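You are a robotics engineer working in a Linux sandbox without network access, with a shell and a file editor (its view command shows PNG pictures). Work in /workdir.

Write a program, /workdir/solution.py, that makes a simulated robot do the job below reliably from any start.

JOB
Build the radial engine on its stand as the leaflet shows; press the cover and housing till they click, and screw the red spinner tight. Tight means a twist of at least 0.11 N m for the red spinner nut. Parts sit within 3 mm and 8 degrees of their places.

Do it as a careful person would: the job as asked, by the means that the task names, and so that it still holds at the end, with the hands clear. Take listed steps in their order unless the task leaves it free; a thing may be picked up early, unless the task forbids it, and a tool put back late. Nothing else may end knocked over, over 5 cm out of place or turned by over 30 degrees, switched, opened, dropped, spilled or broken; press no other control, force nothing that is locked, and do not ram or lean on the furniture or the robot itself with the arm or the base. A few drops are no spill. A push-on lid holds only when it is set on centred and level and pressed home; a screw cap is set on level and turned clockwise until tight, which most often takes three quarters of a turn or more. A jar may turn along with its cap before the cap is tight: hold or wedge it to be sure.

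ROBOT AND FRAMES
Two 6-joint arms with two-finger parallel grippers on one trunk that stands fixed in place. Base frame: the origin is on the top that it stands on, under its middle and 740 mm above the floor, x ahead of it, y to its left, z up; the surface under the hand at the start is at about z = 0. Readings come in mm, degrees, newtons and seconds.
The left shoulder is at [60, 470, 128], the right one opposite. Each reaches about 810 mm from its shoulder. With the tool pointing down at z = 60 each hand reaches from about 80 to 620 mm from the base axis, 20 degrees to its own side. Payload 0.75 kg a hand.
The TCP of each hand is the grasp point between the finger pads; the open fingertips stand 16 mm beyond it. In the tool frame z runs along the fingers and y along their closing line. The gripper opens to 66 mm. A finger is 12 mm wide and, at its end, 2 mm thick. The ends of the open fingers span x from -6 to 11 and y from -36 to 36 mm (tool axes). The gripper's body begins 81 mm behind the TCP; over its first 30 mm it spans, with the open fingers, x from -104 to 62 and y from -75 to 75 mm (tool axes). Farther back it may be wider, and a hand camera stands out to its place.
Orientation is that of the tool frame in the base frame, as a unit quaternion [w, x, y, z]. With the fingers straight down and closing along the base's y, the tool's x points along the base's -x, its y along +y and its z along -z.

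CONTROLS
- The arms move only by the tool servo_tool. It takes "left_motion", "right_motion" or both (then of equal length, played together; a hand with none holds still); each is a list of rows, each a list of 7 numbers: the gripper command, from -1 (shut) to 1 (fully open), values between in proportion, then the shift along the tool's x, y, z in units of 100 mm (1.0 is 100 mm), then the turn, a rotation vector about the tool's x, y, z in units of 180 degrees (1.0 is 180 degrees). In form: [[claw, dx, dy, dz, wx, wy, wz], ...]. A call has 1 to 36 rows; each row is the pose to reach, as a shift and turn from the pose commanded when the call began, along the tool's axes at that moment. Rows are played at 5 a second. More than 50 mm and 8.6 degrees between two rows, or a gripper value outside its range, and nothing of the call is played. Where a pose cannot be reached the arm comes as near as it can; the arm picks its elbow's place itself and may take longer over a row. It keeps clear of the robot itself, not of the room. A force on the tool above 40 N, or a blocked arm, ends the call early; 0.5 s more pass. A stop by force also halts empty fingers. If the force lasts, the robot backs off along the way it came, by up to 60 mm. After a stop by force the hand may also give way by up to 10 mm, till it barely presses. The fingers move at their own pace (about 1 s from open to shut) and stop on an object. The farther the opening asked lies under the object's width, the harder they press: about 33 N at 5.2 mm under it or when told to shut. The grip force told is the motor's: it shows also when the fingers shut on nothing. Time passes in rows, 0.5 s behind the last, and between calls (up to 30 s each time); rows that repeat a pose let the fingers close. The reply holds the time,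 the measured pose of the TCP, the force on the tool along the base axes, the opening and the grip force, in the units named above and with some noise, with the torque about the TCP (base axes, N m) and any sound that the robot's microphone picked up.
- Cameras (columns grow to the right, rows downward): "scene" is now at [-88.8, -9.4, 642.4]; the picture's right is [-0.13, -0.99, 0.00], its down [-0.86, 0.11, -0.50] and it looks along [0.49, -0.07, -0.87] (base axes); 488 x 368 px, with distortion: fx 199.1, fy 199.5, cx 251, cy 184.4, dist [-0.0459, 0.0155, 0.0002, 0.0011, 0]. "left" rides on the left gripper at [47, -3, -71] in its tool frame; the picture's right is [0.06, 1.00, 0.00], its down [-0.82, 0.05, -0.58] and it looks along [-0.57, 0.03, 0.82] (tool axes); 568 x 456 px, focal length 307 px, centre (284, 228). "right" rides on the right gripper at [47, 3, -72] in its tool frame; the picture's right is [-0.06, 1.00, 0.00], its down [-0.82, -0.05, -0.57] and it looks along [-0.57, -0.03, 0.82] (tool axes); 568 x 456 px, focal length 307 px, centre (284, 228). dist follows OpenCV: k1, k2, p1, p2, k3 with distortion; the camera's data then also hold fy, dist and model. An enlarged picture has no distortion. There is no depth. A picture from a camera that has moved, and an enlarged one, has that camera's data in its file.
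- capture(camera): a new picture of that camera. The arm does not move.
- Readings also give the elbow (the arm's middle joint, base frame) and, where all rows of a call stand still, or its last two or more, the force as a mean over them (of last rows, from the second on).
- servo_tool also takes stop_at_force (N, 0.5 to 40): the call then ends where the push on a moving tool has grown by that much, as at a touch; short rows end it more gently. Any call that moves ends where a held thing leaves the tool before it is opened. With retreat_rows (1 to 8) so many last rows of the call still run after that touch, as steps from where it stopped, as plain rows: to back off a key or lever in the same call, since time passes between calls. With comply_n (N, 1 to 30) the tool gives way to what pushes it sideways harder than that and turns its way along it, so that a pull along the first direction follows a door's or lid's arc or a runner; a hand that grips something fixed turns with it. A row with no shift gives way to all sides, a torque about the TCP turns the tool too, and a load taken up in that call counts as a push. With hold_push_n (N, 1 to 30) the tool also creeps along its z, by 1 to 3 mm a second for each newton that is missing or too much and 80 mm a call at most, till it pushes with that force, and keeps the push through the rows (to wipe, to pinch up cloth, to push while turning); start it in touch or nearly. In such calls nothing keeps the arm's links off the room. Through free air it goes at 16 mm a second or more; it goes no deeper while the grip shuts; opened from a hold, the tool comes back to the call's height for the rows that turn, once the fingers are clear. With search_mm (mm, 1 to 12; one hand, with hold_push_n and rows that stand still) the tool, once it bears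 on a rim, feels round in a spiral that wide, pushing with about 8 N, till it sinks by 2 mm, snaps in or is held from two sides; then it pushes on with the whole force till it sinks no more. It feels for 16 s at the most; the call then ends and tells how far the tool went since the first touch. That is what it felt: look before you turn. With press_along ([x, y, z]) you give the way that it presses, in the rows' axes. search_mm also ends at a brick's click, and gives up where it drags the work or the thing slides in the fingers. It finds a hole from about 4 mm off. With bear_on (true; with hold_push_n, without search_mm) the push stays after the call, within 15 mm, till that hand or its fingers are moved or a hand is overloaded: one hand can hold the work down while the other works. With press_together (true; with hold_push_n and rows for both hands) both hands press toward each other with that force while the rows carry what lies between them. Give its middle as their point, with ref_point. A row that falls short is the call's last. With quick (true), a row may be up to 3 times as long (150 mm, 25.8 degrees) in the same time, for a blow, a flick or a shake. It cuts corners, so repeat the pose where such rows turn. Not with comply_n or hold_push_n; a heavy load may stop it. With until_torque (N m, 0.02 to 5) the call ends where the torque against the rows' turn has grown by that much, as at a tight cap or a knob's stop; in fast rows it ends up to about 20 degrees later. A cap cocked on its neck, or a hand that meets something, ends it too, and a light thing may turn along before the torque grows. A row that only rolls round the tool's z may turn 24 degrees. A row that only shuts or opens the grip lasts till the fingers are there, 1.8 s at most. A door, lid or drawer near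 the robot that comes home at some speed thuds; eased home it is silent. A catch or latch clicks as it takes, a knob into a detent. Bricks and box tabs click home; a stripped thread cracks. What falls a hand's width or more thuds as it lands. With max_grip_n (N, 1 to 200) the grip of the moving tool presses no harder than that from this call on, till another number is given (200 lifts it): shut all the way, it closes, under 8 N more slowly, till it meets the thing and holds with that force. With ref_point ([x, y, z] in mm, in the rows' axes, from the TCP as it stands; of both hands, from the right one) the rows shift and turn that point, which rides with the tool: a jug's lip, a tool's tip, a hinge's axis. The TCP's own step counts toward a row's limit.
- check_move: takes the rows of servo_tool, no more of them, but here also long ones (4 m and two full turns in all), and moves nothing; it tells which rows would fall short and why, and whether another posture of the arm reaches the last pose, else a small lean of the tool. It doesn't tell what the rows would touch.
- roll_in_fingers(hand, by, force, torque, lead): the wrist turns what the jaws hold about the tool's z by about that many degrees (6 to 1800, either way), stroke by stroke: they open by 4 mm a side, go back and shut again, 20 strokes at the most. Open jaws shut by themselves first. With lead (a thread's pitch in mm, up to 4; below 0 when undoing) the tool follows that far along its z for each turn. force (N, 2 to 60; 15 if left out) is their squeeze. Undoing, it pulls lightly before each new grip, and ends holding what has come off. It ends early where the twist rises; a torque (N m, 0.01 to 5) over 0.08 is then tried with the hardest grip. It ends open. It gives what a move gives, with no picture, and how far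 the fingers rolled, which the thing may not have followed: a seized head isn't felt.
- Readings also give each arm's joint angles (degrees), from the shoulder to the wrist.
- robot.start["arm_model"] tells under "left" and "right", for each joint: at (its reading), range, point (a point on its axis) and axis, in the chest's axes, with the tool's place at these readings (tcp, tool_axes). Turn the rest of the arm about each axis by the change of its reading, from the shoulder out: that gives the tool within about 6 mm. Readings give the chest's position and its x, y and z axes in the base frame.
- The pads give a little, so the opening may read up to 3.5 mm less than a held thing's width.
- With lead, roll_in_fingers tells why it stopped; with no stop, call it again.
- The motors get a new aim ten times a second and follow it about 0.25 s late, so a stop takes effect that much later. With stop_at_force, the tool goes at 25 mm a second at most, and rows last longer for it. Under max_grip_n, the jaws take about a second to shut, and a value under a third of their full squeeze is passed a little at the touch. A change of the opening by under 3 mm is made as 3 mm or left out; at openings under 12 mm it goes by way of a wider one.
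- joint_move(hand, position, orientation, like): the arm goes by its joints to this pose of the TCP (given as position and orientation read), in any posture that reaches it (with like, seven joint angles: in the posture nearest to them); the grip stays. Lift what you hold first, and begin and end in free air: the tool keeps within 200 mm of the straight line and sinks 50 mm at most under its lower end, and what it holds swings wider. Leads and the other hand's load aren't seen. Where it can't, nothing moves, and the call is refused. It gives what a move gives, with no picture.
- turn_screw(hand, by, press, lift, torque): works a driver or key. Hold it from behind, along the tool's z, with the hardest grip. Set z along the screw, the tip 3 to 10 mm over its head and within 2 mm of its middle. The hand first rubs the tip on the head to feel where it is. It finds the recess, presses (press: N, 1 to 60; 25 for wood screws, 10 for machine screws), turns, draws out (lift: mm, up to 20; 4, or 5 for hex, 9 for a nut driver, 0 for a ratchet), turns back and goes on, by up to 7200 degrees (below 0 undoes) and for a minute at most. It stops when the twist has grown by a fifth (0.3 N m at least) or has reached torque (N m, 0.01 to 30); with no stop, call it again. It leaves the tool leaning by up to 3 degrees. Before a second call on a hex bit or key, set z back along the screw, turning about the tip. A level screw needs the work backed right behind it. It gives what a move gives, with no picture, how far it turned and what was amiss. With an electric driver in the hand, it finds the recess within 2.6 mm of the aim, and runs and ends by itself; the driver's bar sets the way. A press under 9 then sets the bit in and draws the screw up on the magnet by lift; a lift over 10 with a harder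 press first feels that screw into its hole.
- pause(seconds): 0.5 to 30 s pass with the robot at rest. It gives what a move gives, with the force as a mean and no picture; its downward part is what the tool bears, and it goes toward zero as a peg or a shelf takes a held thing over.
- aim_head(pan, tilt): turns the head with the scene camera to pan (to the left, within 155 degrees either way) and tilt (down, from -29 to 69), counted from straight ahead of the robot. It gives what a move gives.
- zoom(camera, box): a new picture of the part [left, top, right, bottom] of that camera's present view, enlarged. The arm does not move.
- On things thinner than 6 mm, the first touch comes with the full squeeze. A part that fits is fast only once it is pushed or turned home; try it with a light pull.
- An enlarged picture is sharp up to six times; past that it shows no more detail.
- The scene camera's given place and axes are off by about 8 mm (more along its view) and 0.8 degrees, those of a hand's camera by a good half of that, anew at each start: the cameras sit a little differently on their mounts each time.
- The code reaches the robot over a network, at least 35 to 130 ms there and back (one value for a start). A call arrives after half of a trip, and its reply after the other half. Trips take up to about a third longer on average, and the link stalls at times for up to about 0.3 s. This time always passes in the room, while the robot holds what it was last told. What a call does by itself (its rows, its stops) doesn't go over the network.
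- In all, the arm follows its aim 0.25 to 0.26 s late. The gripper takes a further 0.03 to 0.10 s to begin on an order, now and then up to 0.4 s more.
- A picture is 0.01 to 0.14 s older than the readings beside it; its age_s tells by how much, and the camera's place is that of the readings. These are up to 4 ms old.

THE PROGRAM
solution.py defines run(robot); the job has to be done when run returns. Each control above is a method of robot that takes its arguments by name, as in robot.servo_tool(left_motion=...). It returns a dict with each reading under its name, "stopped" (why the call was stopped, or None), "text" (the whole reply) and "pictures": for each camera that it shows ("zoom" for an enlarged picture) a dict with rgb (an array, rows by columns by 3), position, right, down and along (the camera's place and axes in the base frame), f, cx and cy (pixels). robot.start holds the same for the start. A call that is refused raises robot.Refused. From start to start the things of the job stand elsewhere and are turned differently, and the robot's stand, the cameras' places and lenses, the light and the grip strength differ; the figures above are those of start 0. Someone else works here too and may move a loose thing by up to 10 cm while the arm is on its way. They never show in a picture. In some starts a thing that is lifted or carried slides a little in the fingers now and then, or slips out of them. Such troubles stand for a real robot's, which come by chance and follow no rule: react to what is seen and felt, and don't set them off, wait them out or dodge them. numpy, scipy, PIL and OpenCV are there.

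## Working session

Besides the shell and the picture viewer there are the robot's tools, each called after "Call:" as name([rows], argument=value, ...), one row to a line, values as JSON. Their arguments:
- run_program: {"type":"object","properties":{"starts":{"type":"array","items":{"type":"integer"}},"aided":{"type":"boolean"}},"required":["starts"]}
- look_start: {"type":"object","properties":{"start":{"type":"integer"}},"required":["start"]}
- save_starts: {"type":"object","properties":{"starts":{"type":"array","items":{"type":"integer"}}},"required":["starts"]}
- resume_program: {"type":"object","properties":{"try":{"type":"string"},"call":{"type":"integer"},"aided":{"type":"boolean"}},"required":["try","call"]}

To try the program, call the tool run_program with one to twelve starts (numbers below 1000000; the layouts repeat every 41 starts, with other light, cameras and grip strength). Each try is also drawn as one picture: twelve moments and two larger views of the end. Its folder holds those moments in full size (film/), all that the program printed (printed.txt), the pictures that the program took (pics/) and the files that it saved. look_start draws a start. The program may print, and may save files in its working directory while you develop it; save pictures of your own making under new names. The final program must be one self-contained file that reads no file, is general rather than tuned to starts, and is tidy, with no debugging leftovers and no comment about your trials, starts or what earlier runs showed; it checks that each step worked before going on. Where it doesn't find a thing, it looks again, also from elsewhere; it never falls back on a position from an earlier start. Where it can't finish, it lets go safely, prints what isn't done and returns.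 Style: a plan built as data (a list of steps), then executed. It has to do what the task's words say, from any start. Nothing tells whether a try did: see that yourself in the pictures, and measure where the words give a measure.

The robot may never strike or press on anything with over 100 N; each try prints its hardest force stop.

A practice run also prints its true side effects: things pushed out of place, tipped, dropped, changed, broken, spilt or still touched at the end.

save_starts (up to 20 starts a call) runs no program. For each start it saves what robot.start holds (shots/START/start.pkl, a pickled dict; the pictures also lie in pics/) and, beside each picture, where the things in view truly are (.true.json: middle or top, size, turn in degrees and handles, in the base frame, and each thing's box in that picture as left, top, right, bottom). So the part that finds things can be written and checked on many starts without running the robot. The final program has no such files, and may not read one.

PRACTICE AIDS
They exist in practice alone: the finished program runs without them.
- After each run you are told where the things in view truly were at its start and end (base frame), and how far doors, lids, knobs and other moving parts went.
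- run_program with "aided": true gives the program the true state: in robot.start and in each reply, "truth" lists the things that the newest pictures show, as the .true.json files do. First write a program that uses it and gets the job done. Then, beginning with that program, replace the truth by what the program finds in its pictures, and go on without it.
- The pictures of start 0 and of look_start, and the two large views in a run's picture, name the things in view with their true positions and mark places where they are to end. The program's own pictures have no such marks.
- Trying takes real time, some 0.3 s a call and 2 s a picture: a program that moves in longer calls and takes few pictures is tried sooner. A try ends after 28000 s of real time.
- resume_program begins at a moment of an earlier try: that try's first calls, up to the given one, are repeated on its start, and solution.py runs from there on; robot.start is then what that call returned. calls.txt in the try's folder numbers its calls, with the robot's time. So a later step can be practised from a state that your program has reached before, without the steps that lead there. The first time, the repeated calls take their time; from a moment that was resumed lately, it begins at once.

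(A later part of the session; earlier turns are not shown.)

View /workdir/m.png

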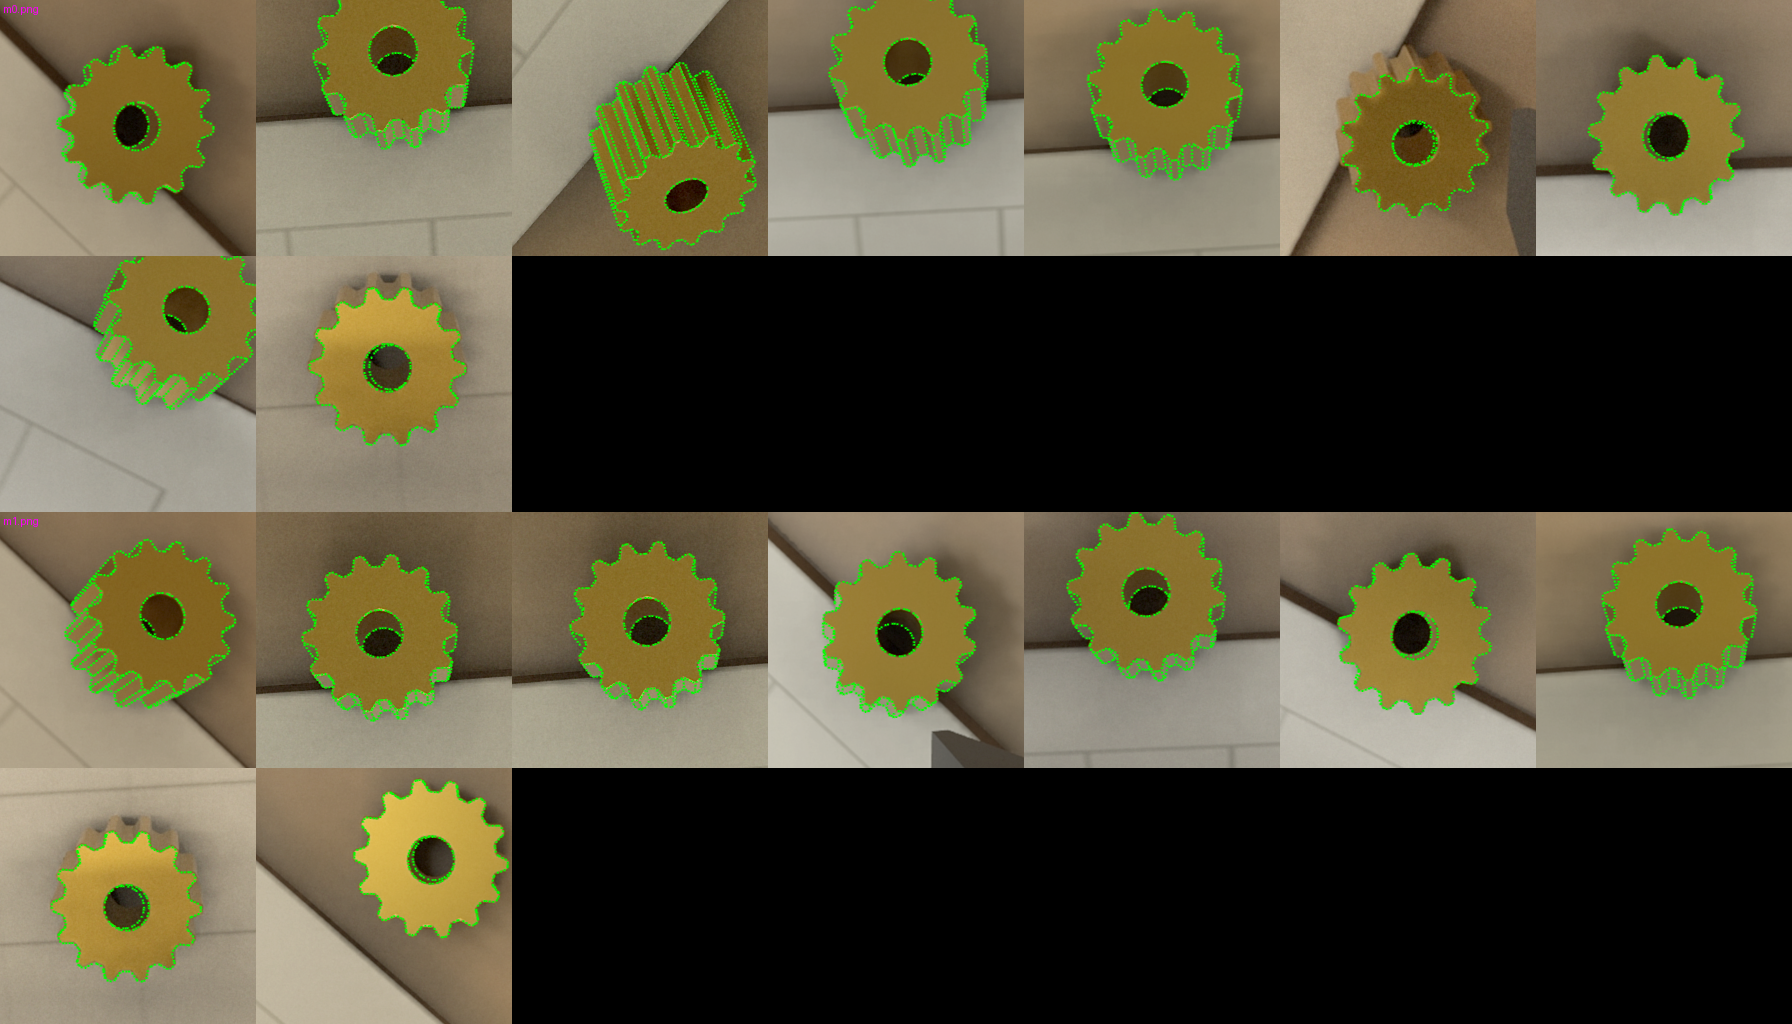

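```bash
cd /workdir && ls && wc -l src/*.py && cat mk.sh && cat src/a_poses.py src/b_shapes.py src/c_models.py
```

```text
dev
m.png
m0.png
m1.png
m2.png
m3.png
m4.png
mk.sh
pans
pics
runs
shots
solution.py
src
src_041
start0
   94 src/a_poses.py
   92 src/b_shapes.py
   68 src/c_models.py
  212 src/d_match.py
  222 src/e_arm.py
  107 src/f_parts.py
   84 src/g_survey.py
  567 src/h_job.py
   42 src/y_plan.py
 1488 total
#!/bin/bash
cd /workdir; cat src/[a-y]_*.py dev/common.py "$@" > solution.py
"""Builds the radial engine.

Lengths are in mm and angles in degrees; a pose is a 4 x 4 matrix. Parts are found with the scene camera,
and then located closely by fitting wire models to the edges in the hand cameras' pictures. Each arm first
calibrates itself on its fingertips and on the stand, and homes in on a place by repeating the same stroke.
"""
import re
from collections import Counter
from dataclasses import dataclass
from itertools import cycle, islice

import cv2
import numpy as np
from scipy.optimize import least_squares, linear_sum_assignment
from scipy.spatial import cKDTree
from scipy.spatial.transform import Rotation


class Trouble(Exception):
    """A step did not work out."""


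# ---------------------------------------------------------------- poses

def unit(v):
    return v / np.maximum(np.linalg.norm(v, axis=-1, keepdims=True), 1e-9)


def pose(R=None, p=(0, 0, 0)):
    T = np.eye(4)
    if R is not None:
        T[:3, :3] = R
    T[:3, 3] = p
    return T


def shift(*p):
    return pose(p=p)


def up(height):
    return shift(0, 0, height)


def twist(x):
    """The pose of three shifts and a rotation vector."""
    return pose(cv2.Rodrigues(np.radians(np.array(x[3:], float)))[0], x[:3])


def untwist(T):
    return np.r_[T[:3, 3], Rotation.from_matrix(T[:3, :3]).as_rotvec(degrees=True)]


def turn(axis, angle):
    return twist(np.eye(6)[3 + 'xyz'.index(axis)] * angle)


def inv(T):
    return np.linalg.inv(T)


def apply(T, points):
    return np.asarray(points, float) @ T[:3, :3].T + T[:3, 3]


def squared_up(axes):
    u, _, vt = np.linalg.svd(np.array(axes, float).T)
    return u @ vt


def heading(T):
    return np.degrees(np.arctan2(T[..., 1, 0] - T[..., 0, 1], T[..., 0, 0] + T[..., 1, 1]))


def lean(T):
    return np.degrees(np.arccos(np.clip(T[..., 2, 2], -1, 1)))


def levelled(T, z):
    return shift(*T[:2, 3], z) @ turn('z', heading(T))


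def apart(A, B):
    return np.linalg.norm(A[:3, 3] - B[:3, 3])


def first(items):
    return items[0]


def pairs(items):
    return zip(items[:-1], items[1:])


# ---------------------------------------------------------------- wire models

class Shape:
    """Triangles that hide things, and edges (two ends and the normals of the two faces that meet there)."""

    def __init__(self, tris, edges):
        self.tris, self.edges = tris, edges

    def __add__(self, other):
        return Shape(np.concatenate([self.tris, other.tris]), np.concatenate([self.edges, other.edges]))

    def __radd__(self, _):
        return self

    def at(self, T):
        edges = self.edges @ T[:3, :3].T
        edges[:, :2] += T[:3, 3]
        return Shape(apply(T, self.tris), edges)

    def around(self, n):
        return sum(self.at(turn('z', 360 / n * k)) for k in range(n))

    def blind(self):
        return Shape(self.tris, self.edges[:0])

    def points(self):
        """A thin cloud of points on it: the outermost one of every small cube."""
        corners = np.concatenate([self.tris.reshape(-1, 3), self.tris.mean(1)])
        corners = corners[np.argsort(-np.hypot(*corners[:, :2].T))]
        return corners[np.unique(np.round(corners / 4), axis=0, return_index=True)[1]]


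NOTHING = Shape(np.zeros((0, 3, 3)), np.zeros((0, 4, 3)))


def loft(rings, caps=True):
    a = np.array(rings, float)
    b = np.roll(a, -1, 1)
    sides = unit(np.cross(b[1:] - a[:-1], a[1:] - b[:-1]))
    tris = [np.stack([a[:-1], b[:-1], b[1:]], 2), np.stack([a[:-1], b[1:], a[1:]], 2)]
    ends = [sides[0], sides[-1]]
    for k, sign in ((0, -1), (-1, 1)) if caps else ():
        mid = np.broadcast_to(a[k].mean(0), a[k].shape)
        ends[k] = np.broadcast_to(sign * unit(np.cross(a[k] - mid, b[k] - mid).sum(0)), mid.shape)
        tris.append(np.stack([a[k], b[k], mid][::sign], 1))
    faces = np.concatenate([ends[0][None], sides, ends[1][None]])
    edges = [np.stack([a, b, faces[:-1], faces[1:]], 2), np.stack([a[:-1], a[1:], np.roll(sides, 1, 1), sides], 2)]
    return Shape(np.concatenate([t.reshape(-1, 3, 3) for t in tris]),
                 np.concatenate([e.reshape(-1, 4, 3) for e in edges]))


def prism(corners, z0, z1):
    return loft([[(x, y, z) for x, y in corners] for z in (z0, z1)])


def lathe(profile, n=32, caps=True):
    a = np.arange(n) * 2 * np.pi / n
    return loft([np.c_[r * np.cos(a), r * np.sin(a), np.full(n, z)] for r, z in profile], caps)


def rectangle(x0, x1, y0, y1, z):
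    return [(x0, y0, z), (x1, y0, z), (x1, y1, z), (x0, y1, z)]


def box(x0, x1, y0, y1, z0, z1):
    return loft([rectangle(x0, x1, y0, y1, z) for z in (z0, z1)])


def chamfered(x0, x1, y0, y1, z0, z1, c):
    def ring(z, inset, cut):
        l, r, f, b = x0 + inset, x1 - inset, y0 + inset, y1 - inset
        return [(l + cut, f, z), (r - cut, f, z), (r, f + cut, z), (r, b - cut, z),
                (r - cut, b, z), (l + cut, b, z), (l, b - cut, z), (l, f + cut, z)]
    return loft([ring(z0, c, .05), ring(z0 + c, 0, c), ring(z1 - c, 0, c), ring(z1, c, .05)])


def rod(a, b, r):
    d = np.subtract(b, a)
    R = Rotation.align_vectors([d], [[0, 0, 1]])[0].as_matrix()
    return lathe([(r, 0), (r, np.linalg.norm(d))], 12).at(pose(R, a))


def repeated(corners, n):
    """The corners of one sector, repeated all round."""
    flat = np.c_[corners, np.zeros(len(corners))]
    return np.concatenate([apply(turn('z', 360 / n * k), flat)[:, :2] for k in range(n)])


def teeth(n, root, tip, wide, narrow):
    return repeated([(root, -wide), (tip, -narrow), (tip, narrow), (root, wide)], n)


def boss_model():
    return loft([rectangle(-h, h, -h, h, z) for h, z in ((9.94, 66.6), (9.94, 72.2), (8.54, 74))])


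def stand_model():
    slot = [(33.77, 11.2), (38.27, 11.2), (38.27, 7.95), (44.65, 7.95)]
    sector = [(x, -y) for x, y in slot[::-1]] + slot + [(41.2, 19.84)]
    case = prism(repeated(sector, 7), 45, 66.6) + lathe([(45.6, 40.9), (45.6, 45)], 48)
    ring = lathe([(82.9 + 3.3 * np.cos(a), 38.2 + 3.3 * np.sin(a)) for a in np.arange(13) * np.pi / 6], 56, False)
    spokes = (box(77, 89, -7.9, 7.9, 36, 44) + rod((20, 0, 23), (77, 0, 36.4), 2.33)).around(7)
    return case + boss_model() + ring + spokes + lathe([(65, 5), (65, 13.9)], 48)


def cylinder_model(finned=True):
    """Its flange is toward -x, its head toward +x."""
    barrel = lathe([(r, x) for r in [7.5 if finned else 10.9] for x in (-15.7, 13.9)], 16).blind()
    if finned:
        barrel += sum(lathe([(10.9, x), (10.9, x + 1.39)], 24) for x in -15.62 + 2.89 * np.arange(10))
    ends = box(-28, -23.95, -11, 11, 1.4, 21.65) + box(-23.95, -15.6, -7.54, 7.54, 3.1, 19)
    ends += chamfered(13.9, 28, -11, 11, 0, 22.1, 1.63)
    valves = sum(chamfered(15.9, 27, 6 * s - 3.43, 6 * s + 3.43, 21.1, 25.1, 1)
                 + rod((-14.9, 2.93 * s, 22.8), (15.9, 5.92 * s, 22.8), .87) for s in (1, -1))
    return barrel.at(up(11.07) @ turn('y', 90)) + ends + valves


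def cover_model():
    """Its pins stand on its x and y axes, square with the socket underneath."""
    dish = lathe([(45, 0), (45, 7.2), (40.96, 10.8), (35.45, 10.8), (35.45, 15.56), (32.93, 15.56), (32.93, 10.8)], 48)
    sun = prism(teeth(16, 9.63, 11.18, 1.3, .52), 10.8, 24.65).at(turn('z', 7.3))
    return dish + sun + lathe([(2.53, 10.8), (2.53, 18.7), (1.43, 20.8)], 14).at(shift(21.5, 0, 0)).around(4)


def gear_model():
    rim = teeth(14, 8.08, 9.63, 1.18, .52)
    bore = 2.9 * unit(rim)
    rings = (bore, 6), (bore, 0), (rim, 0), (rim, 12.95), (bore, 12.95), (bore, 6)
    return loft([[(x, y, z) for x, y in corners] for corners, z in rings], caps=False)


def housing_model():
    return lathe([(39.3, 0), (39.3, 15.4), (32, 22.5), (25, 26.4), (19, 28.6), (12.94, 29.65), (12.94, 41.5),
                  (3.94, 41.5), (3.94, 60.85), (2.95, 62.4)], 48)


def propeller_model():
    def section(x, chord):
        a, outward = np.arange(12) * np.pi / 6, (x - 12) / 102
        flat = np.c_[np.zeros(12), chord * np.cos(a), (2.7 - 1.4 * outward) * np.sin(a)]
        return apply(shift(x, 0, 6.9) @ turn('x', 36 - 26 * outward), flat)
    chords = {12: 6, 25: 8.4, 40: 10.3, 55: 11.9, 70: 11.2, 85: 10.4, 100: 8, 108: 6, 113.5: 2.4}
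    blade = loft([section(x, chord) for x, chord in chords.items()])
    return lathe([(12.95, 0), (12.95, 14)]) + lathe([(4.42, 14), (4.42, 14.02)], 20) + blade.around(2)


def spinner_model():
    return lathe([(14, 0), (14, 11.74)]) + lathe([(14, 11.74), (13.06, 16.54), (11, 21.34), (8.34, 26.14), (3.02, 30.94)])


def fingers(width):
    """Both fingers, in the frame of the fingertips; only the edges near the tips are true to shape."""
    def finger(length):
        return loft([rectangle(-5 - .357 * d, 5 + .196 * d, -.14 + .103 * d, 1.48 + .453 * d, -d) for d in (length, 0)])
    root = finger(80) + box(-40, 16, 9, 80, -80, -48)
    one = (Shape(root.tris, finger(38).edges[finger(38).edges[:, :2, 2].max(1) > -1])).at(shift(0, width / 2, 0))
    mirror = np.array([1, -1, 1])
    return one + Shape(one.tris[:, ::-1] * mirror, one.edges * mirror)
```

```bash
cd /workdir && cat src/d_match.py src/e_arm.py
```

```text
# ---------------------------------------------------------------- fitting models to pictures

POOR, FAIR, GOOD = .4, .5, .64    # shares of an outline that the edges in a picture meet


def sample(image, uv):
    uv = (uv - .5).astype(np.float32)
    return cv2.remap(image, uv[..., 0], uv[..., 1], cv2.INTER_LINEAR, borderMode=cv2.BORDER_REPLICATE)


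def hidden(points, tris):
    """Which points (camera frame) lie behind one of the triangles."""
    a, b, c = tris.transpose(1, 0, 2)
    n = np.cross(b - a, c - a)
    depth = (n * a).sum(1)
    a, b, c, n, depth = (x[depth < -1e-6].astype(np.float32) for x in (a, b, c, n, depth))
    walls = [np.cross(u, v).T for u, v in ((a, b), (b, c), (c, a))]
    near = (points - .25 * unit(points)).astype(np.float32)
    out = np.zeros(len(points), bool)
    for k in range(0, len(points), 64):
        p = near[k:k + 64]
        inside = np.maximum(np.maximum(p @ walls[0], p @ walls[1]), p @ walls[2]) <= 0
        out[k:k + 64] = (inside & (p @ n.T < depth)).any(1)
    return out


class Picture:
    """A picture with its lens and its edges. Poses in here are those of shapes in the camera's frame."""

    def __init__(self, data):
        self.rgb, self.f = data['rgb'], float(data['f'])
        self.centre = np.array([data['cx'], data['cy']], float)
        self.size = np.array(self.rgb.shape[1::-1])
        self.camera = pose(squared_up([data['right'], data['down'], data['along']]), data['position'])
        self.smooth = cv2.GaussianBlur(self.rgb.astype(np.float32), (0, 0), .9)
        self.gx, self.gy = (cv2.Sobel(self.smooth, -1, *d, ksize=3) / 8 for d in ((1, 0), (0, 1)))
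        self.power = (self.gx ** 2 + self.gy ** 2).sum(2)
        self.grain = 1.6 * np.sqrt(np.percentile(self.power[::3, ::3], 40))
        self.maps = {}

    def project(self, points):
        return points[..., :2] / points[..., 2:] * self.f + self.centre

    def shows(self, points, margin=3):
        uv = self.project(points)
        return (points[..., 2] > 15) & ((uv > margin) & (uv < self.size - margin)).all(-1)

    def outline(self, shape, T, cover=None, gap=5.):
        """Points on the edges that can be seen, and the edges' directions (both in the shape's frame)."""
        a, b, n1, n2 = shape.edges.transpose(1, 0, 2)
        view = inv(T)[:3, 3] - (a + b) / 2
        s1, s2 = (n1 * view).sum(1), (n2 * view).sum(1)
        keep = (s1 * s2 < 0) | ((s1 > 0) & ((n1 * n2).sum(1) < .8))
        keep &= (apply(T, a)[:, 2] > 15) & (apply(T, b)[:, 2] > 15)
        a, b = a[keep], b[keep]
        length = np.linalg.norm(self.project(apply(T, a)) - self.project(apply(T, b)), axis=1)
        ends = np.r_[0, np.cumsum(length)]
        along = np.arange(gap / 2, ends[-1], gap)
        k = np.searchsorted(ends, along) - 1
        margin = np.clip(2 / length[k], 0, .5)
        points = a[k] + (b - a)[k] * np.clip((along - ends[k]) / length[k], margin, 1 - margin)[:, None]
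        seen = self.shows(apply(T, points))
        tris = apply(T, shape.tris)
        seen[seen] = ~hidden(apply(T, points[seen]), tris if cover is None else np.concatenate([tris, cover.tris]))
        return points[seen], unit(b - a)[k[seen]]

    def normals(self, T, points, directions):
        uv = self.project(apply(T, points))
        t = unit(self.project(apply(T, points + .1 * directions)) - uv)
        return uv, np.c_[-t[:, 1], t[:, 0]]

    def crossings(self, uv, n, reach):
        """Along each normal: where edges that run the same way cross it, and how clear they are (0 to 1)."""
        steps = np.arange(-reach - 1, reach + 1.1)
        t = np.c_[n[:, 1], -n[:, 0]][:, None]
        at = uv[:, None] + n[:, None] * steps[:, None]
        gx, gy, colour = (sum(sample(g, at + t * k) for k in (-1.5, 0, 1.5)) / 3
                          for g in (self.gx, self.gy, self.smooth))
        across = np.linalg.norm(gx * n[:, None, :1] + gy * n[:, None, 1:], axis=2)
        along = np.linalg.norm(gx * t[..., :1] + gy * t[..., 1:], axis=2)
        l, m, r = across[:, :-2], across[:, 1:-1], across[:, 2:]
        peak = (m > l) & (m >= r) & (along[:, 1:-1] < .6 * m)
        where = steps[1:-1] + np.where(peak, .5 * (l - r) / np.minimum(l - 2 * m + r, -1e-6), 0)
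        return where, peak * m ** 2 / (m ** 2 + (self.grain + .015 * colour[:, 1:-1].mean(2)) ** 2)

    def evidence(self, shape, T, cover):
        """How much more of the outline is met by edges than chance would have it."""
        points, directions = self.outline(shape, T, cover, 3)
        if len(points) < 4:
            return 0
        where, clear = self.crossings(*self.normals(T, points, directions), 2)
        return ((clear * (np.abs(where) < 1.3)).max(1) - .3).sum()

    def nearness(self, blur):
        """For eight directions, how much more of such an edge lies near each pixel than round about."""
        if blur not in self.maps:
            clear = self.power / (self.power + (1.5 * self.grain + .03 * self.smooth.mean(2)) ** 2)
            c = (self.gx ** 2 - self.gy ** 2).sum(2) / (self.power + 1e-6)
            s = 2 * (self.gx * self.gy).sum(2) / (self.power + 1e-6)
            maps = []
            for a in np.arange(8) * np.pi / 4:
                m = np.clip(2 * clear * (c * np.cos(a) + s * np.sin(a) - .5), 0, 1).astype(np.float32)
                m = cv2.GaussianBlur(cv2.dilate(m, np.ones((blur, blur))), (0, 0), .5 * blur)
                maps.append(m - .5 * cv2.blur(m, (6 * blur + 9,) * 2))
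            self.maps[blur] = np.array(maps)
        return self.maps[blur]

    def directions(self, T, points, directions):
        uv, n = self.normals(T, points, directions)
        return uv.astype(int), np.round(np.arctan2(n[:, 1], n[:, 0]) * 8 / np.pi).astype(int) % 8

    def slide(self, shape, T, radius, cover=None, blur=3, gap=4.):
        """Slides the outline over the picture by up to radius pixels; gives the best score and its pose."""
        points, directions = self.outline(shape, T, cover, gap)
        if len(points) < 12:
            return -1., T
        uv, ways = self.directions(T, points, directions)
        r = int(radius)
        low, high = uv.min(0) - r, uv.max(0) + r + 1
        inner = self.nearness(blur)[:, max(low[1], 0):high[1], max(low[0], 0):high[0]]
        maps = np.pad(inner, [(0, 0)] + [(max(-low[k], 0), max(high[k] - self.size[k], 0)) for k in (1, 0)])
        score = sum(maps[k, v:v + 2 * r + 1, u:u + 2 * r + 1] for k, (u, v) in zip(ways, uv - uv.min(0)))
        dv, du = np.array(np.unravel_index(score.argmax(), score.shape)) - r
        mid = apply(T, points.mean(0))
        moved = mid + np.array([du, dv, 0]) * mid[2] / self.f
        return float(score.max()) / len(points), twist(np.r_[0, 0, 0, np.degrees(np.cross(unit(mid), unit(moved)))]) @ T

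    def sweep(self, shape, T, angles, radius, cover=None, blur=3):
        """Slides the outline in each of these headings; gives the best score and its pose."""
        return max((self.slide(shape, T @ turn('z', a), radius, cover, blur) for a in angles), key=first)

    def search(self, shape, T, spread, cover=None, blurs=(9, 9, 5, 5, 3, 3), count=1200, seed=0):
        """Tries a cloud of poses round T and draws it in on those that match best; gives the score and pose."""
        rng = np.random.default_rng(seed)
        spread = np.array(spread, float)
        cloud = rng.normal(size=(count, 6)) * spread
        best, top = np.zeros(6), -1.
        for k, blur in enumerate(blurs):
            if k % 2 == 0:
                points, directions = self.outline(shape, T @ twist(best), cover)
                if len(points) < 12:
                    return -1., T
                some = rng.permutation(len(points))[:260]
                points, ways = points[some], self.directions(T @ twist(best), points[some], directions[some])[1]
            R = T[:3, :3] @ Rotation.from_rotvec(cloud[:, 3:], degrees=True).as_matrix()
            uv = self.project(points @ R.transpose(0, 2, 1) + apply(T, cloud[:, None, :3]))
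            u, v = np.clip(uv, 0, self.size - 1).astype(int).transpose(2, 0, 1)
            score = self.nearness(blur)[ways, v, u].mean(1) - .004 * ((cloud / spread) ** 2).sum(1)
            elite = cloud[np.argsort(-score)[:count // 30]]
            best, top = elite[0], score.max()
            a, b, c = elite[rng.integers(len(elite), size=(3, count))]
            cloud = a + (b - c) * rng.uniform(.1, .7, (count, 1)) + .02 * spread * rng.normal(size=(count, 6))
            cloud[:len(elite)] = elite
        return float(top), T @ twist(best)


def refine(pictures, shape, T, spread, cover=None, prior=None, reaches=(5, 3, 2)):
    """Draws the outline onto the pictures' edges; gives the share of it that is met, and the pose."""
    prior = T if prior is None else prior
    weight = np.diag(1 / np.square(np.array(spread, float)))
    met = []
    for reach in reaches:
        found = []
        for picture in pictures:
            points, directions = picture.outline(shape, T, cover)
            if len(points) > 3:
                r = max(2, int(reach * np.sqrt(picture.f / pictures[0].f)))
                uv, n = picture.normals(T, points, directions)
                found.append((picture, points, uv, n, r, *picture.crossings(uv, n, r)))
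        if not found:
            return 0., T
        for step in range(5):
            H, g, met = weight.copy(), -weight @ untwist(inv(prior) @ T), []
            for picture, points, uv, n, r, where, clear in found:
                at = apply(T, points)
                miss = where - ((picture.project(at) - uv) * n).sum(1)[:, None]
                sigma = max(.7, .6 * r * .7 ** step)
                w = clear * np.exp(-.5 * (miss / sigma) ** 2)
                w /= (w.sum(1, keepdims=True) + .3) * (1 + sigma) ** 2
                d = np.c_[n, -(n * at[:, :2]).sum(1) / at[:, 2]] * picture.f / at[:, 2:] @ T[:3, :3]
                J = np.c_[d, np.radians(np.cross(points, d))]
                H += J.T @ (J * w.sum(1)[:, None])
                g += J.T @ (w * miss).sum(1)
                met.append((clear * (np.abs(miss) < 1.3)).max(1))
            T = T @ twist(np.linalg.solve(H, g))
    return float(np.concatenate(met).mean()), T


def match(pictures, shape, T, spread, give, cover=None, tries=6):
    """Searches round T, ever more widely, until the outline is well met; gives the likeliest share and pose."""
    found = [refine(pictures, shape, T, give, cover)]
    for k in range(tries):
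        start = T @ twist(np.random.default_rng(k).normal(size=6) * spread * (k > 1))
        rough = pictures[-(k % 2)].search(shape, start, np.multiply(spread, 1 + k // 2 / 2), cover, seed=k)[1]
        found.append(refine(pictures, shape, rough, give, cover))
        if max(fit[0] for fit in found) > GOOD:
            break
    return max(found, key=lambda fit: fit[0] - .012 * np.linalg.norm(untwist(inv(T) @ fit[1]) / spread))


def find_lean(pictures, shape, T, top, give, cover):
    """A flat top looks much the same however it leans: tries every lean about it, for what is seen of the sides."""
    def evidence(T):
        return sum(picture.evidence(shape, T, cover) for picture in pictures)
    for step in (4, 1.5):
        angles = np.arange(-7, 8) * step
        poses = sorted((T @ up(top) @ twist([0, 0, 0, x, y, 0]) @ up(-top) for x in angles for y in angles), key=evidence)
        fits = [refine(pictures, shape, T, give, cover, reaches=(2, 1, 1)) for T in poses[-5:]]
        share, T = max(fits, key=lambda fit: evidence(fit[1]))
    return share, T


# ---------------------------------------------------------------- the arms

TIPS = shift(3.5, 0, 16)
DOWN = turn('x', 180)
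JOINTS = [0, 1, 3, 4, 5, 6]
SAG = np.array([0, -.7, -.2, 0, 0, 0])
SHOULDER = np.eye(6)[1]
RUN_UP = np.array([.9, -2.4, -1.4, .9, 1.3, 1])


def reading(reply, side):
    w, x, y, z = reply[side + '_orientation']
    return pose(Rotation.from_quat([x, y, z, w]).as_matrix(), reply[side + '_position'])


def enlarge(robot, camera, whole, point, radius):
    """An enlarged picture round a point that is given in the camera's frame."""
    half = whole.size / whole.size[1] * np.clip(radius * whole.f / point[2], whole.size[1] / 12, whole.size[1] / 2.2)
    centre = np.clip(whole.project(point), half + .1, whole.size - half - .1)
    return Picture(robot.zoom(camera=camera, box=np.r_[centre - half, centre + half].tolist())['pictures']['zoom'])


class Arm:
    """One arm. Its poses are those of the fingertips; q holds the joint angles as the motors read them."""

    def __init__(self, robot, side):
        self.robot, self.side, self.sign = robot, side, 1 if side == 'left' else -1
        model, chest = robot.start['arm_model'][side], np.array(robot.start['chest position'])
        self.zero = np.array(model['at'])[JOINTS]
        self.low, self.high = np.array(model['range'])[JOINTS].T
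        self.points = np.array(model['point'])[JOINTS] + chest
        self.axes = unit(np.array(model['axis'])[JOINTS])
        self.hinges = np.zeros((6, 4, 4))
        self.hinges[:, :3, :3] = np.cross(np.eye(3), self.axes[:, None])
        self.hinges[:, :3, 3] = np.cross(self.points, self.axes)
        self.tool = pose(squared_up(model['tool_axes']), model['tcp'] + chest)
        self.bias, self.base, self.sightings = np.zeros(6), np.zeros(3), []
        self.spin = np.sign(self.axes[5] @ self.tool[:3, 2])
        self.heard, self.load = Counter(), None
        self.read(robot.start)
        self.mount = inv(reading(robot.start, side) @ TIPS) @ Picture(robot.start['pictures'][side]).camera
        self.rough_mount = self.mount
        self.opening, self.trim = 66., SAG.copy()
        self.aim = self.forward(self.q + SAG)

    def forward(self, q, jacobian=False):
        angles = np.radians(q - self.zero)[..., None, None]
        turns = np.eye(4) + np.sin(angles) * self.hinges + (1 - np.cos(angles)) * (self.hinges @ self.hinges)
        links = [np.eye(4)]
        for k in range(6):
            links.append(links[-1] @ turns[..., k, :, :])
        T = links[-1] @ self.tool
        if not jacobian:
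            return T
        links = np.stack(links[1:], -3)[..., :3, :]
        axes = (links[..., :3] @ self.axes[..., None])[..., 0]
        points = (links[..., :3] @ self.points[..., None])[..., 0] + links[..., 3]
        return T, np.concatenate([np.cross(axes, T[..., None, :3, 3] - points), axes], -1)

    def inverse(self, T, q, low=-np.inf, high=np.inf, lever=200):
        """Joint angles near q for poses of the tool, and by how much they miss them; turns count on a lever."""
        for _ in range(20):
            now, J = self.forward(q, True)
            J[..., 3:] *= lever
            turning = np.cross(now[..., :3, :3], T[..., :3, :3], axis=-2).sum(-1) / 2
            miss = np.concatenate([(T - now)[..., :3, 3], lever * turning], -1)
            for _ in range(2):
                step = np.degrees(np.linalg.solve(J @ J.swapaxes(-1, -2) + 20 * np.eye(6), J @ miss[..., None]))[..., 0]
                J = J * ~((q <= low) & (step < 0) | (q >= high) & (step > 0))[..., None]
            last, q = q, np.clip(q + step * 25 / np.maximum(np.abs(step).max(-1, keepdims=True), 25), low, high)
            if np.abs(q - last).max() < .002:
                break
        return q, np.linalg.norm(miss, axis=-1)

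    def tips(self, q=None):
        return shift(*self.base) @ self.forward((self.q if q is None else q) + self.bias) @ TIPS

    def camera(self):
        return self.tips() @ self.mount

    def joints_for(self, T, near=None):
        """The usual postures for poses (or those near a given one), and how far the tool has to lean to get there."""
        T = shift(*-self.base) @ T @ inv(TIPS)
        if near is None:
            x, y = np.moveaxis(T[..., :2, 3] - 200 * T[..., :2, 2] - self.points[0, :2], -1, 0)
            near = np.zeros(x.shape + (6,)) + [0, 10, 80, 0, 90, 0]
            near[..., 0] = np.degrees(np.arctan2(y, x)) * self.axes[0, 2]
            near[..., 5] = heading(inv(self.forward(near)) @ T) * self.spin
            near = near - self.bias
        low = np.maximum(self.low + 3, [-180, -180, 20, -180, 12, -180])
        limits = low + self.bias, self.high - 3 + self.bias
        q = self.inverse(T, near + self.bias, *limits)[0]
        q, miss = self.inverse(T, q, *limits, lever=30)
        return q - self.bias, 2 * miss

    def strain(self, T):
        """How awkward poses are for this arm: about 0 for easy ones, 50 or more for those out of reach."""
        q, miss = self.joints_for(T)
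        room = np.minimum(q - self.low, self.high - q).min(-1)
        lacks = [(50 - q[..., 2]) / 12, (40 - q[..., 4]) / 12, (np.abs(q[..., 3]) - 25) / 25, (16 - room) / 4]
        return (np.maximum(lacks, 0) ** 2).sum(0) + (miss / 1.2) ** 2

    def viewpoint(self, point, distance, way=0, slant=0):
        """A pose from which the camera sees a point, slanted as far as the arm needs to reach it."""
        x, y = point[:2] - self.points[0, :2]
        sight = apply(self.mount, unit(np.array([0, -.25, 1])) * distance)
        poses = np.array([shift(*point) @ turn('z', np.degrees(np.arctan2(y, x))) @ turn('y', -slant - more)
                          @ turn('z', 180 + way) @ DOWN @ shift(*-sight) for more in range(0, 40, 4)])
        return poses[np.argmin(self.strain(poses) + .3 * np.arange(len(poses)))]

    def read(self, reply):
        self.q = self.inverse(reading(reply, self.side), np.array(reply[self.side + '_joint angles'])[JOINTS])[0]
        self.width = reply[self.side + '_grip_width']
        self.torque = reply[self.side + '_moment'][2]
        self.reply = reply
        self.heard.update(re.findall(r'\w+', ' '.join(re.findall('heard:(.*)', reply.get('text') or ''))))

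    def send(self, aims, **options):
        """Plays commanded poses of the tool; tells whether all of them were played."""
        for k in range(0, len(aims), 36):
            rows = np.array([np.r_[self.opening / 33 - 1, untwist(inv(self.aim) @ aim) / np.repeat([100, 180], 3)]
                             for aim in aims[k:k + 36]])
            self.read(self.robot.servo_tool(**{self.side + '_motion': rows.tolist()}, **options))
            self.aim = aims[k:k + 36][-1]
            if self.reply['stopped'] or 'out of reach' in self.reply['text']:
                self.aim = self.forward(self.q)
                return False
        return True

    def wish(self):
        """The posture that the arm was last told to take."""
        return self.inverse(self.aim, self.q)[0] - self.trim

    def follow(self, postures, pace=36.):
        """Goes through postures at an even pace."""
        path = np.array([self.wish(), *postures]) + self.trim
        path = np.concatenate([np.linspace(a, b, 8, endpoint=False) for a, b in pairs(path)] + [path[-1:]])
        steps = np.array([untwist(inv(a) @ b) for a, b in pairs(self.forward(path))])
        rows = np.maximum(np.linalg.norm(steps[:, :3], axis=1) / pace, np.linalg.norm(steps[:, 3:], axis=1) / 7.5)
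        rows = np.r_[0, np.cumsum(rows + 1e-6)]
        at = np.linspace(0, rows[-1], int(rows[-1]) + 2)[1:]
        return self.send(self.forward(np.transpose([np.interp(at, rows, joint) for joint in path.T])))

    def glide(self, q):
        """A smooth move to a posture nearby; gives what is still missing."""
        self.aim = self.forward(q + self.trim)
        x, y, z, w = Rotation.from_matrix(self.aim[:3, :3]).as_quat()
        self.read(self.robot.joint_move(hand=self.side, position=self.aim[:3, 3].tolist(), orientation=[w, x, y, z],
                                        like=np.insert(q, 2, 0).tolist()))
        return q - self.q

    def step(self, T):
        return self.glide(self.joints_for(T, self.q)[0])

    def stroke(self, q):
        """Comes down on a posture so that every joint runs through its friction, always the same way."""
        self.glide(q + RUN_UP)
        return self.glide(q)

    def swung(self, q, z):
        """The posture in which the shoulder alone has brought the fingertips to a height."""
        for _ in range(2):
            here, below = self.tips(np.array([q, q + SHOULDER]))[:, 2, 3]
            q = q + SHOULDER * (z - here) / (below - here)
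        return q

    def sink(self, depth):
        """Goes on down by the shoulder alone, so that the other joints stay put in their friction."""
        self.glide(self.swung(self.wish(), self.tips(self.wish())[2, 3] - depth))

    def rise(self, height):
        """Goes up by the shoulder alone, by at least about this height."""
        self.glide(self.swung(self.wish(), self.tips()[2, 3] + height) - 2 * SHOULDER)

    def relax(self):
        self.glide(self.q)

    def roll(self, angle, pace, **options):
        """Turns the wrist clockwise, as seen from above; tells whether it got all the way."""
        angles = np.linspace(0, angle, int(abs(angle) / pace) + 2)[1:]
        return self.send([self.aim @ turn('z', a) for a in angles], **options)

    def room_to_roll(self, way=1):
        return way * (160 - way * self.spin * self.q[5])

    def push(self, force):
        self.send([self.aim] * 9, hold_push_n=force, press_along=(-self.tips()[2, :3]).tolist())

    def grip(self, opening, **options):
        self.opening = min(opening, 66)
        return self.send([self.aim] * 3, **options)

    def look(self, *spots):
        """A whole picture, and an enlarged one for each spot (a point and a radius round it)."""
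        pictures = [Picture(self.robot.capture(camera=self.side)['pictures'][self.side])]
        for point, radius in spots:
            pictures.append(enlarge(self.robot, self.side, pictures[0], apply(inv(self.camera()), point), radius))
        return pictures

    def own_fingers(self):
        return fingers(self.width).at(inv(self.mount))

    def holding(self, kind=None):
        return abs(self.width + 1.5 - (kind or self.load.kind).width) < 3.5

    def carried(self):
        """The pose of the part in the fingers."""
        return self.tips() @ self.load.pose

    def calibrate(self, seen, stand):
        """Takes one more sighting of the stand and works out by how much the readings are off."""
        self.sightings.append((self.q, seen))

        def misfit(x):
            self.bias, self.base, self.mount = x[:6], x[6:9], twist(x[9:]) @ self.rough_mount
            misses = [untwist(inv(stand) @ self.tips(q) @ self.mount @ T) for q, T in self.sightings]
            return np.r_[(misses / np.repeat([.4, .12], 3)).ravel(),
                         x / [2, 1.5, 1.5, 3, 3, 3, 10, 10, 3, .3, .2, .4, .4, .4, .4]]
        start = np.r_[self.bias, self.base, untwist(self.mount @ inv(self.rough_mount))]
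        misfit(start + least_squares(lambda change: misfit(start + change), np.zeros(15), loss='soft_l1').x)
```

```bash
cd /workdir && cat src/f_parts.py src/g_survey.py src/y_plan.py
```

```text
# ---------------------------------------------------------------- the parts and the ways to hold them

BOARD = 5.
STAND = stand_model()
COPPER = (-.8, .47, .43)
BACKDROP = np.array([(170 + .65 * z, y, z) for z in range(20, 280, 20) for y in range(-270, 280, 20)])
LEAFLET = box(190, 360, -230, 300, 0, 1).blind()


@dataclass(eq=False)
class Kind:
    name: str
    tint: tuple     # its brightness, redness and yellowness against the board's (logarithms)
    shape: Shape
    plain: Shape    # the same without its fine detail
    seats: list     # its places, in the stand's frame
    ways: int       # in how many headings it fits a place
    depth: float    # how far it slides down into its place
    slack: float    # how far off its place it still finds its way in
    hold: tuple     # where the fingertips go
    width: float
    headings: range
    tilts: tuple = (-26, -18, -10, 0, 10, 18, 26)
    key: tuple = (0, 0, 0)    # the point of it that has to find the way in
    proud: float = 0    # how far it stands proud until it is pressed home
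    mate: Shape = None    # the piece of the engine to aim by, in the stand's frame

    def __post_init__(self):
        self.points = self.shape.points()
        self.height, self.radius = self.points[:, 2].max(), np.hypot(*self.points[:, :2].T).max()
        self.middle = np.array([0, 0, self.height / 2])
        self.rock = np.degrees(2 / np.abs(self.points[:, 1::-1]).max(0))
        self.turns = np.array([turn('z', 360 / self.ways * k) for k in range(self.ways)])
        self.grasps = np.array([turn('z', way) @ shift(*self.hold) @ turn('y', tilt) @ DOWN
                                for way in self.headings for tilt in self.tilts])


def circle(n, radius, z):
    return [turn('z', 360 / n * k) @ shift(radius, 0, z) for k in range(n)]


CYLINDER = Kind('cylinder', tint=(-1.4, -.02, -.09), shape=cylinder_model(), plain=cylinder_model(finned=False),
                seats=circle(7, 62.1, 45), ways=1, depth=20.2, slack=.35, key=(-26, 0, 1.4), mate=STAND,
                hold=(3, 0, 5), width=21.8, headings=range(0, 360, 180))
COVER = Kind('cover', tint=(-.72, -.05, -.1), shape=cover_model(), plain=cover_model(),
             seats=[up(67.4)], ways=4, depth=6.6, slack=.7, proud=1.2,
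             hold=(0, 0, 14.5), width=22.3, headings=range(45, 360, 90))
GEAR = Kind('gear', tint=(-.8, .25, 1.05), shape=gear_model(), plain=lathe([(9.3, 0), (9.3, 12.9)], 16),
            seats=circle(4, 21.5, 78.2), ways=24, depth=9.9, slack=.7, mate=COVER.shape.at(COVER.seats[0]),
            hold=(0, 0, 5.5), width=19, headings=range(0, 360, 15))
HOUSING = Kind('housing', tint=(-.85, -.3, -.35), shape=housing_model(), plain=housing_model(),
               seats=[up(79.2)], ways=12, depth=3.8, slack=.45, proud=1.2, mate=GEAR.mate,
               hold=(0, 0, 33), width=25.9, headings=range(0, 360, 30))
PROPELLER = Kind('propeller', tint=(-.65, .35, .35), shape=propeller_model(), plain=propeller_model(),
                 seats=[up(120.7) @ turn('z', 90)], ways=2, depth=21, slack=.7,
                 hold=(0, 0, 4), width=26, headings=range(0, 360, 180))
SPINNER = Kind('spinner', tint=(-1.3, .97, .07), shape=spinner_model(), plain=spinner_model(),
               seats=[up(134.7)], ways=12, depth=7, slack=.5,
               hold=(TIPS[0, 3], 0, 3), width=28, headings=range(0, 360, 30), tilts=(0,))
KINDS = [CYLINDER, COVER, GEAR, HOUSING, PROPELLER, SPINNER]


@dataclass(eq=False)
class Part:
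    kind: Kind
    pose: np.ndarray

    def points(self):
        return apply(self.pose, self.kind.points)

    def seen_from(self, camera):
        return self.kind.shape.at(inv(camera) @ self.pose)

    def middle(self):
        return apply(self.pose, self.kind.middle)

    def grasps(self):
        return self.pose @ turn('z', -heading(self.pose) * (self.kind.ways > 4)) @ self.kind.grasps


def clearance(T, points, width, opening):
    """For poses of the fingertips: about how far the nearest of the points keeps from the gripper."""
    T = np.asarray(T, np.float32)
    offset = points - T[..., :3, 3].reshape(-1, 3).mean(0)
    near = (np.hypot(*offset[:, :2].T) < np.where(offset[:, 2] > 15, 200, 65)) & (offset[:, 2] > -14)
    points = np.r_[points[near], [[0, 0, -999]]].astype(np.float32)
    x, y, z = np.moveaxis((points - T[..., None, :3, 3]) @ T[..., :3, :3], -1, 0)
    y = np.abs(y)
    solids = [(x - 5 + .2 * z, .36 * z - 5 - x, y - opening / 2 - 1.5 + .46 * z, width / 2 - y, z),
              (x - 20, -28 - x, y - opening / 2 - 45, width / 2 - y, z + 42),
              (x - 68, -x, y - 30, z + 70),
              (x - 60, -108 - x, y - 76, z + 95)]
    return np.min([np.max(sides, 0).min(-1) for sides in solids], 0)


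def shortfall(room, wanted):
    return (np.clip(wanted - room, 0, 14) / 1.5) ** 2


def off_the_board(T, opening):
    """Draws poses of the fingertips back until both fingers keep above the board."""
    lowest = T[..., 2, 3] - 5 * np.abs(T[..., 2, 0]) - (opening / 2 + 1.5) * np.abs(T[..., 2, 1])
    T = T.copy()
    T[..., :3, 3] += T[..., :3, 2] * (np.maximum(BOARD + 1.5 - lowest, 0) / T[..., 2, 2])[..., None]
    return T


# ---------------------------------------------------------------- finding things with the scene camera

def panorama(robot, tilt):
    """The bench in one sharp picture, pieced together from enlarged ones."""
    robot.aim_head(pan=0, tilt=tilt)
    whole = robot.capture(camera='scene')['pictures']['scene']
    f, cx, cy, canvas = 880, 830, 290, np.zeros((700, 1660, 3), np.uint8)
    size, half = np.array(whole['rgb'].shape[1::-1]), whole['f'] * np.array([.29, .22])
    for u, v in [(u, v) for u in (-.72, .72, -.24, .24) for v in (-.145, .27)]:
        centre = np.clip([whole['cx'] + whole['f'] * u, whole['cy'] + whole['f'] * v], half + .1, size - half - .1)
        tile = robot.zoom(camera='scene', box=np.r_[centre - half, centre + half].tolist())['pictures']['zoom']
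        k = f / tile['f']
        move = np.array([[k, 0, cx - .5 - k * (tile['cx'] - .5)], [0, k, cy - .5 - k * (tile['cy'] - .5)]])
        cv2.warpAffine(tile['rgb'], move, canvas.shape[1::-1], canvas, cv2.INTER_LINEAR, cv2.BORDER_TRANSPARENT)
    return Picture({**whole, 'rgb': canvas, 'f': f, 'cx': cx, 'cy': cy})


GRID = 2.    # mm a pixel in the views from above
SPOTS = np.stack(np.meshgrid(np.arange(30, 650, GRID), np.arange(-560, 580, GRID), indexing='ij'), -1)


def silhouette(tris, size):
    image = np.zeros(size[::-1], np.uint8)
    for corners in np.clip(tris * 4 - 2, -2e4, 2e4).astype(np.int32):
        cv2.fillConvexPoly(image, corners, 1, shift=2)
    return image


def grown(image, pixels):
    return cv2.dilate(image, cv2.getStructuringElement(cv2.MORPH_ELLIPSE, (2 * pixels + 1,) * 2))


def likeness(picture, tint, z, cover):
    """The bench at a height, as if seen from above: how like a tint it is, where nothing known covers it."""
    points = apply(inv(picture.camera), np.dstack([SPOTS, np.full(SPOTS.shape[:2], z)]))
    uv, colours = picture.project(points), picture.smooth[::4, ::4].reshape(-1, 3)
    colours = colours[colours.max(1) <= max(250, np.median(colours.max(1)))]
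    white = np.median(colours[colours.min(1) >= np.percentile(colours.min(1), 85)], 0)
    r, g, b = np.moveaxis(np.log((sample(picture.smooth, uv) + 8) / (white + 8)), -1, 0)
    off = (np.dstack([g, r - g, g - b]) - tint) / ([.25, .06, .09] + .2 * np.abs(tint))
    covered = grown(silhouette(picture.project(cover.tris[(cover.tris[..., 2] > 5).all(1)]), picture.size), 2)
    return (np.exp(-.5 * (off ** 2).sum(2)) * picture.shows(points) * (1 - sample(covered, uv))).astype(np.float32)


def patches(like, shape, headings):
    """Where the shape's footprint stands out most in a map of likeness: the contrast and the pose, best first."""
    n, maps = int(np.abs(shape.tris[..., :2]).max() / GRID) + 12, []
    for angle in headings:
        foot = silhouette(apply(turn('z', angle), shape.tris)[..., 1::-1] / GRID + n + .5, (2 * n + 1,) * 2)
        rim = grown(foot, 8) - grown(foot, 4)
        maps.append(cv2.filter2D(like, -1, foot / foot.sum() - rim / rim.sum(), borderType=cv2.BORDER_REPLICATE))
    best = np.max(maps, 0)
    for i, j in sorted(np.argwhere((best == grown(best, 8)) & (best > .15)).tolist(), key=lambda ij: -best[tuple(ij)]):
        yield best[i, j], shift(*SPOTS[i, j], BOARD) @ turn('z', headings[np.argmax([m[i, j] for m in maps])])


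def find_stand(picture):
    """The pose of the stand in the camera's frame, found by its copper ring."""
    ring = lathe([(79, 0), (87, 0)], caps=False)
    for _, T in islice(patches(likeness(picture, COPPER, 40, NOTHING), ring, [0]), 3):
        rough = picture.sweep(STAND, inv(picture.camera) @ levelled(T, 0), range(-26, 26, 3), 12)[1]
        share, seen = match([picture], STAND, rough, (2, 2, 5, 1, 1, 2), (20, 20, 20, 2, 2, 9))
        if share > FAIR:
            return max(seen @ circle(7, 0, 0), key=lambda T: picture.slide(boss_model(), T, 1, blur=1, gap=1)[0])
    raise Trouble('the stand is not in sight')


def find_parts(picture, kind, cover):
    """The loose parts of a kind that a picture shows by their tint and their outline, the surest first."""
    world, candidates, found = inv(picture.camera), [], []
    like = likeness(picture, kind.tint, BOARD + min(kind.height, 30) / 2, cover)
    angles = {1: (-10, 0, 10, 170, 180, 190), 2: range(-8, 9, 2), 4: range(0, 90, 8)}.get(kind.ways, [0])
    for contrast, T in islice(patches(like, kind.shape, range(0, 180, 10) if kind.ways < 4 else [0]), 24):
        score, seen = picture.sweep(kind.plain, world @ T, angles, 8 * picture.f / (world @ T)[2, 3], cover)
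        seen = picture.camera @ seen
        ray = seen[:3, 3] - picture.camera[:3, 3]
        if score > .28 and contrast * score > .115:
            candidates.append((-contrast * score, levelled(shift(*ray * (BOARD - seen[2, 3]) / ray[2]) @ seen, BOARD)))
    for _, T in sorted(candidates, key=first):
        if all(np.linalg.norm(part.points() - T[:3, 3], axis=1).min() > 8 for part in found):
            found.append(Part(kind, T))
    return found


# ---------------------------------------------------------------- the plan

PLAN = [
    ('find the stand and the parts', Job.survey),
    ('calibrate the right arm', Job.calibrate, 'right'),
    ('calibrate the left arm', Job.calibrate, 'left'),
    ('look for hidden parts', Job.hunt),
    *[(f'fit cylinder {n}', Job.fit, CYLINDER, n) for n in range(1, 8)],
    ('set the cover on', Job.fit, COVER, 1),
    ('press the cover till it clicks', Job.press, COVER),
    *[(f'fit gear {n}', Job.fit, GEAR, n) for n in range(1, 5)],
    ('set the housing on', Job.fit, HOUSING, 1),
    ('press the housing till it clicks', Job.press, HOUSING),
    ('put the propeller on', Job.fit, PROPELLER, 1),
    ('start the spinner on its thread', Job.fit, SPINNER, 1),
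    ('screw the spinner tight', Job.screw),
    ('make sure that both catches still hold', Job.press, HOUSING),
    ('set the propeller straight', Job.square_propeller),
    ('take the hands away', Job.park),
]


def succeeds(job, action, *arguments):
    try:
        action(job, *arguments)
    except (Trouble, job.robot.Refused) as trouble:
        print(f'Trouble: {trouble}.')
        return False
    return True


def run(robot):
    job = Job(robot)
    for k, (_, *step) in enumerate(PLAN):
        for _ in range(6):
            if succeeds(job, *step):
                break
            succeeds(job, Job.recover)
        else:
            print('Not done:', '; '.join(name for name, *_ in PLAN[k:]))
            return
    print('The engine is built.')
```

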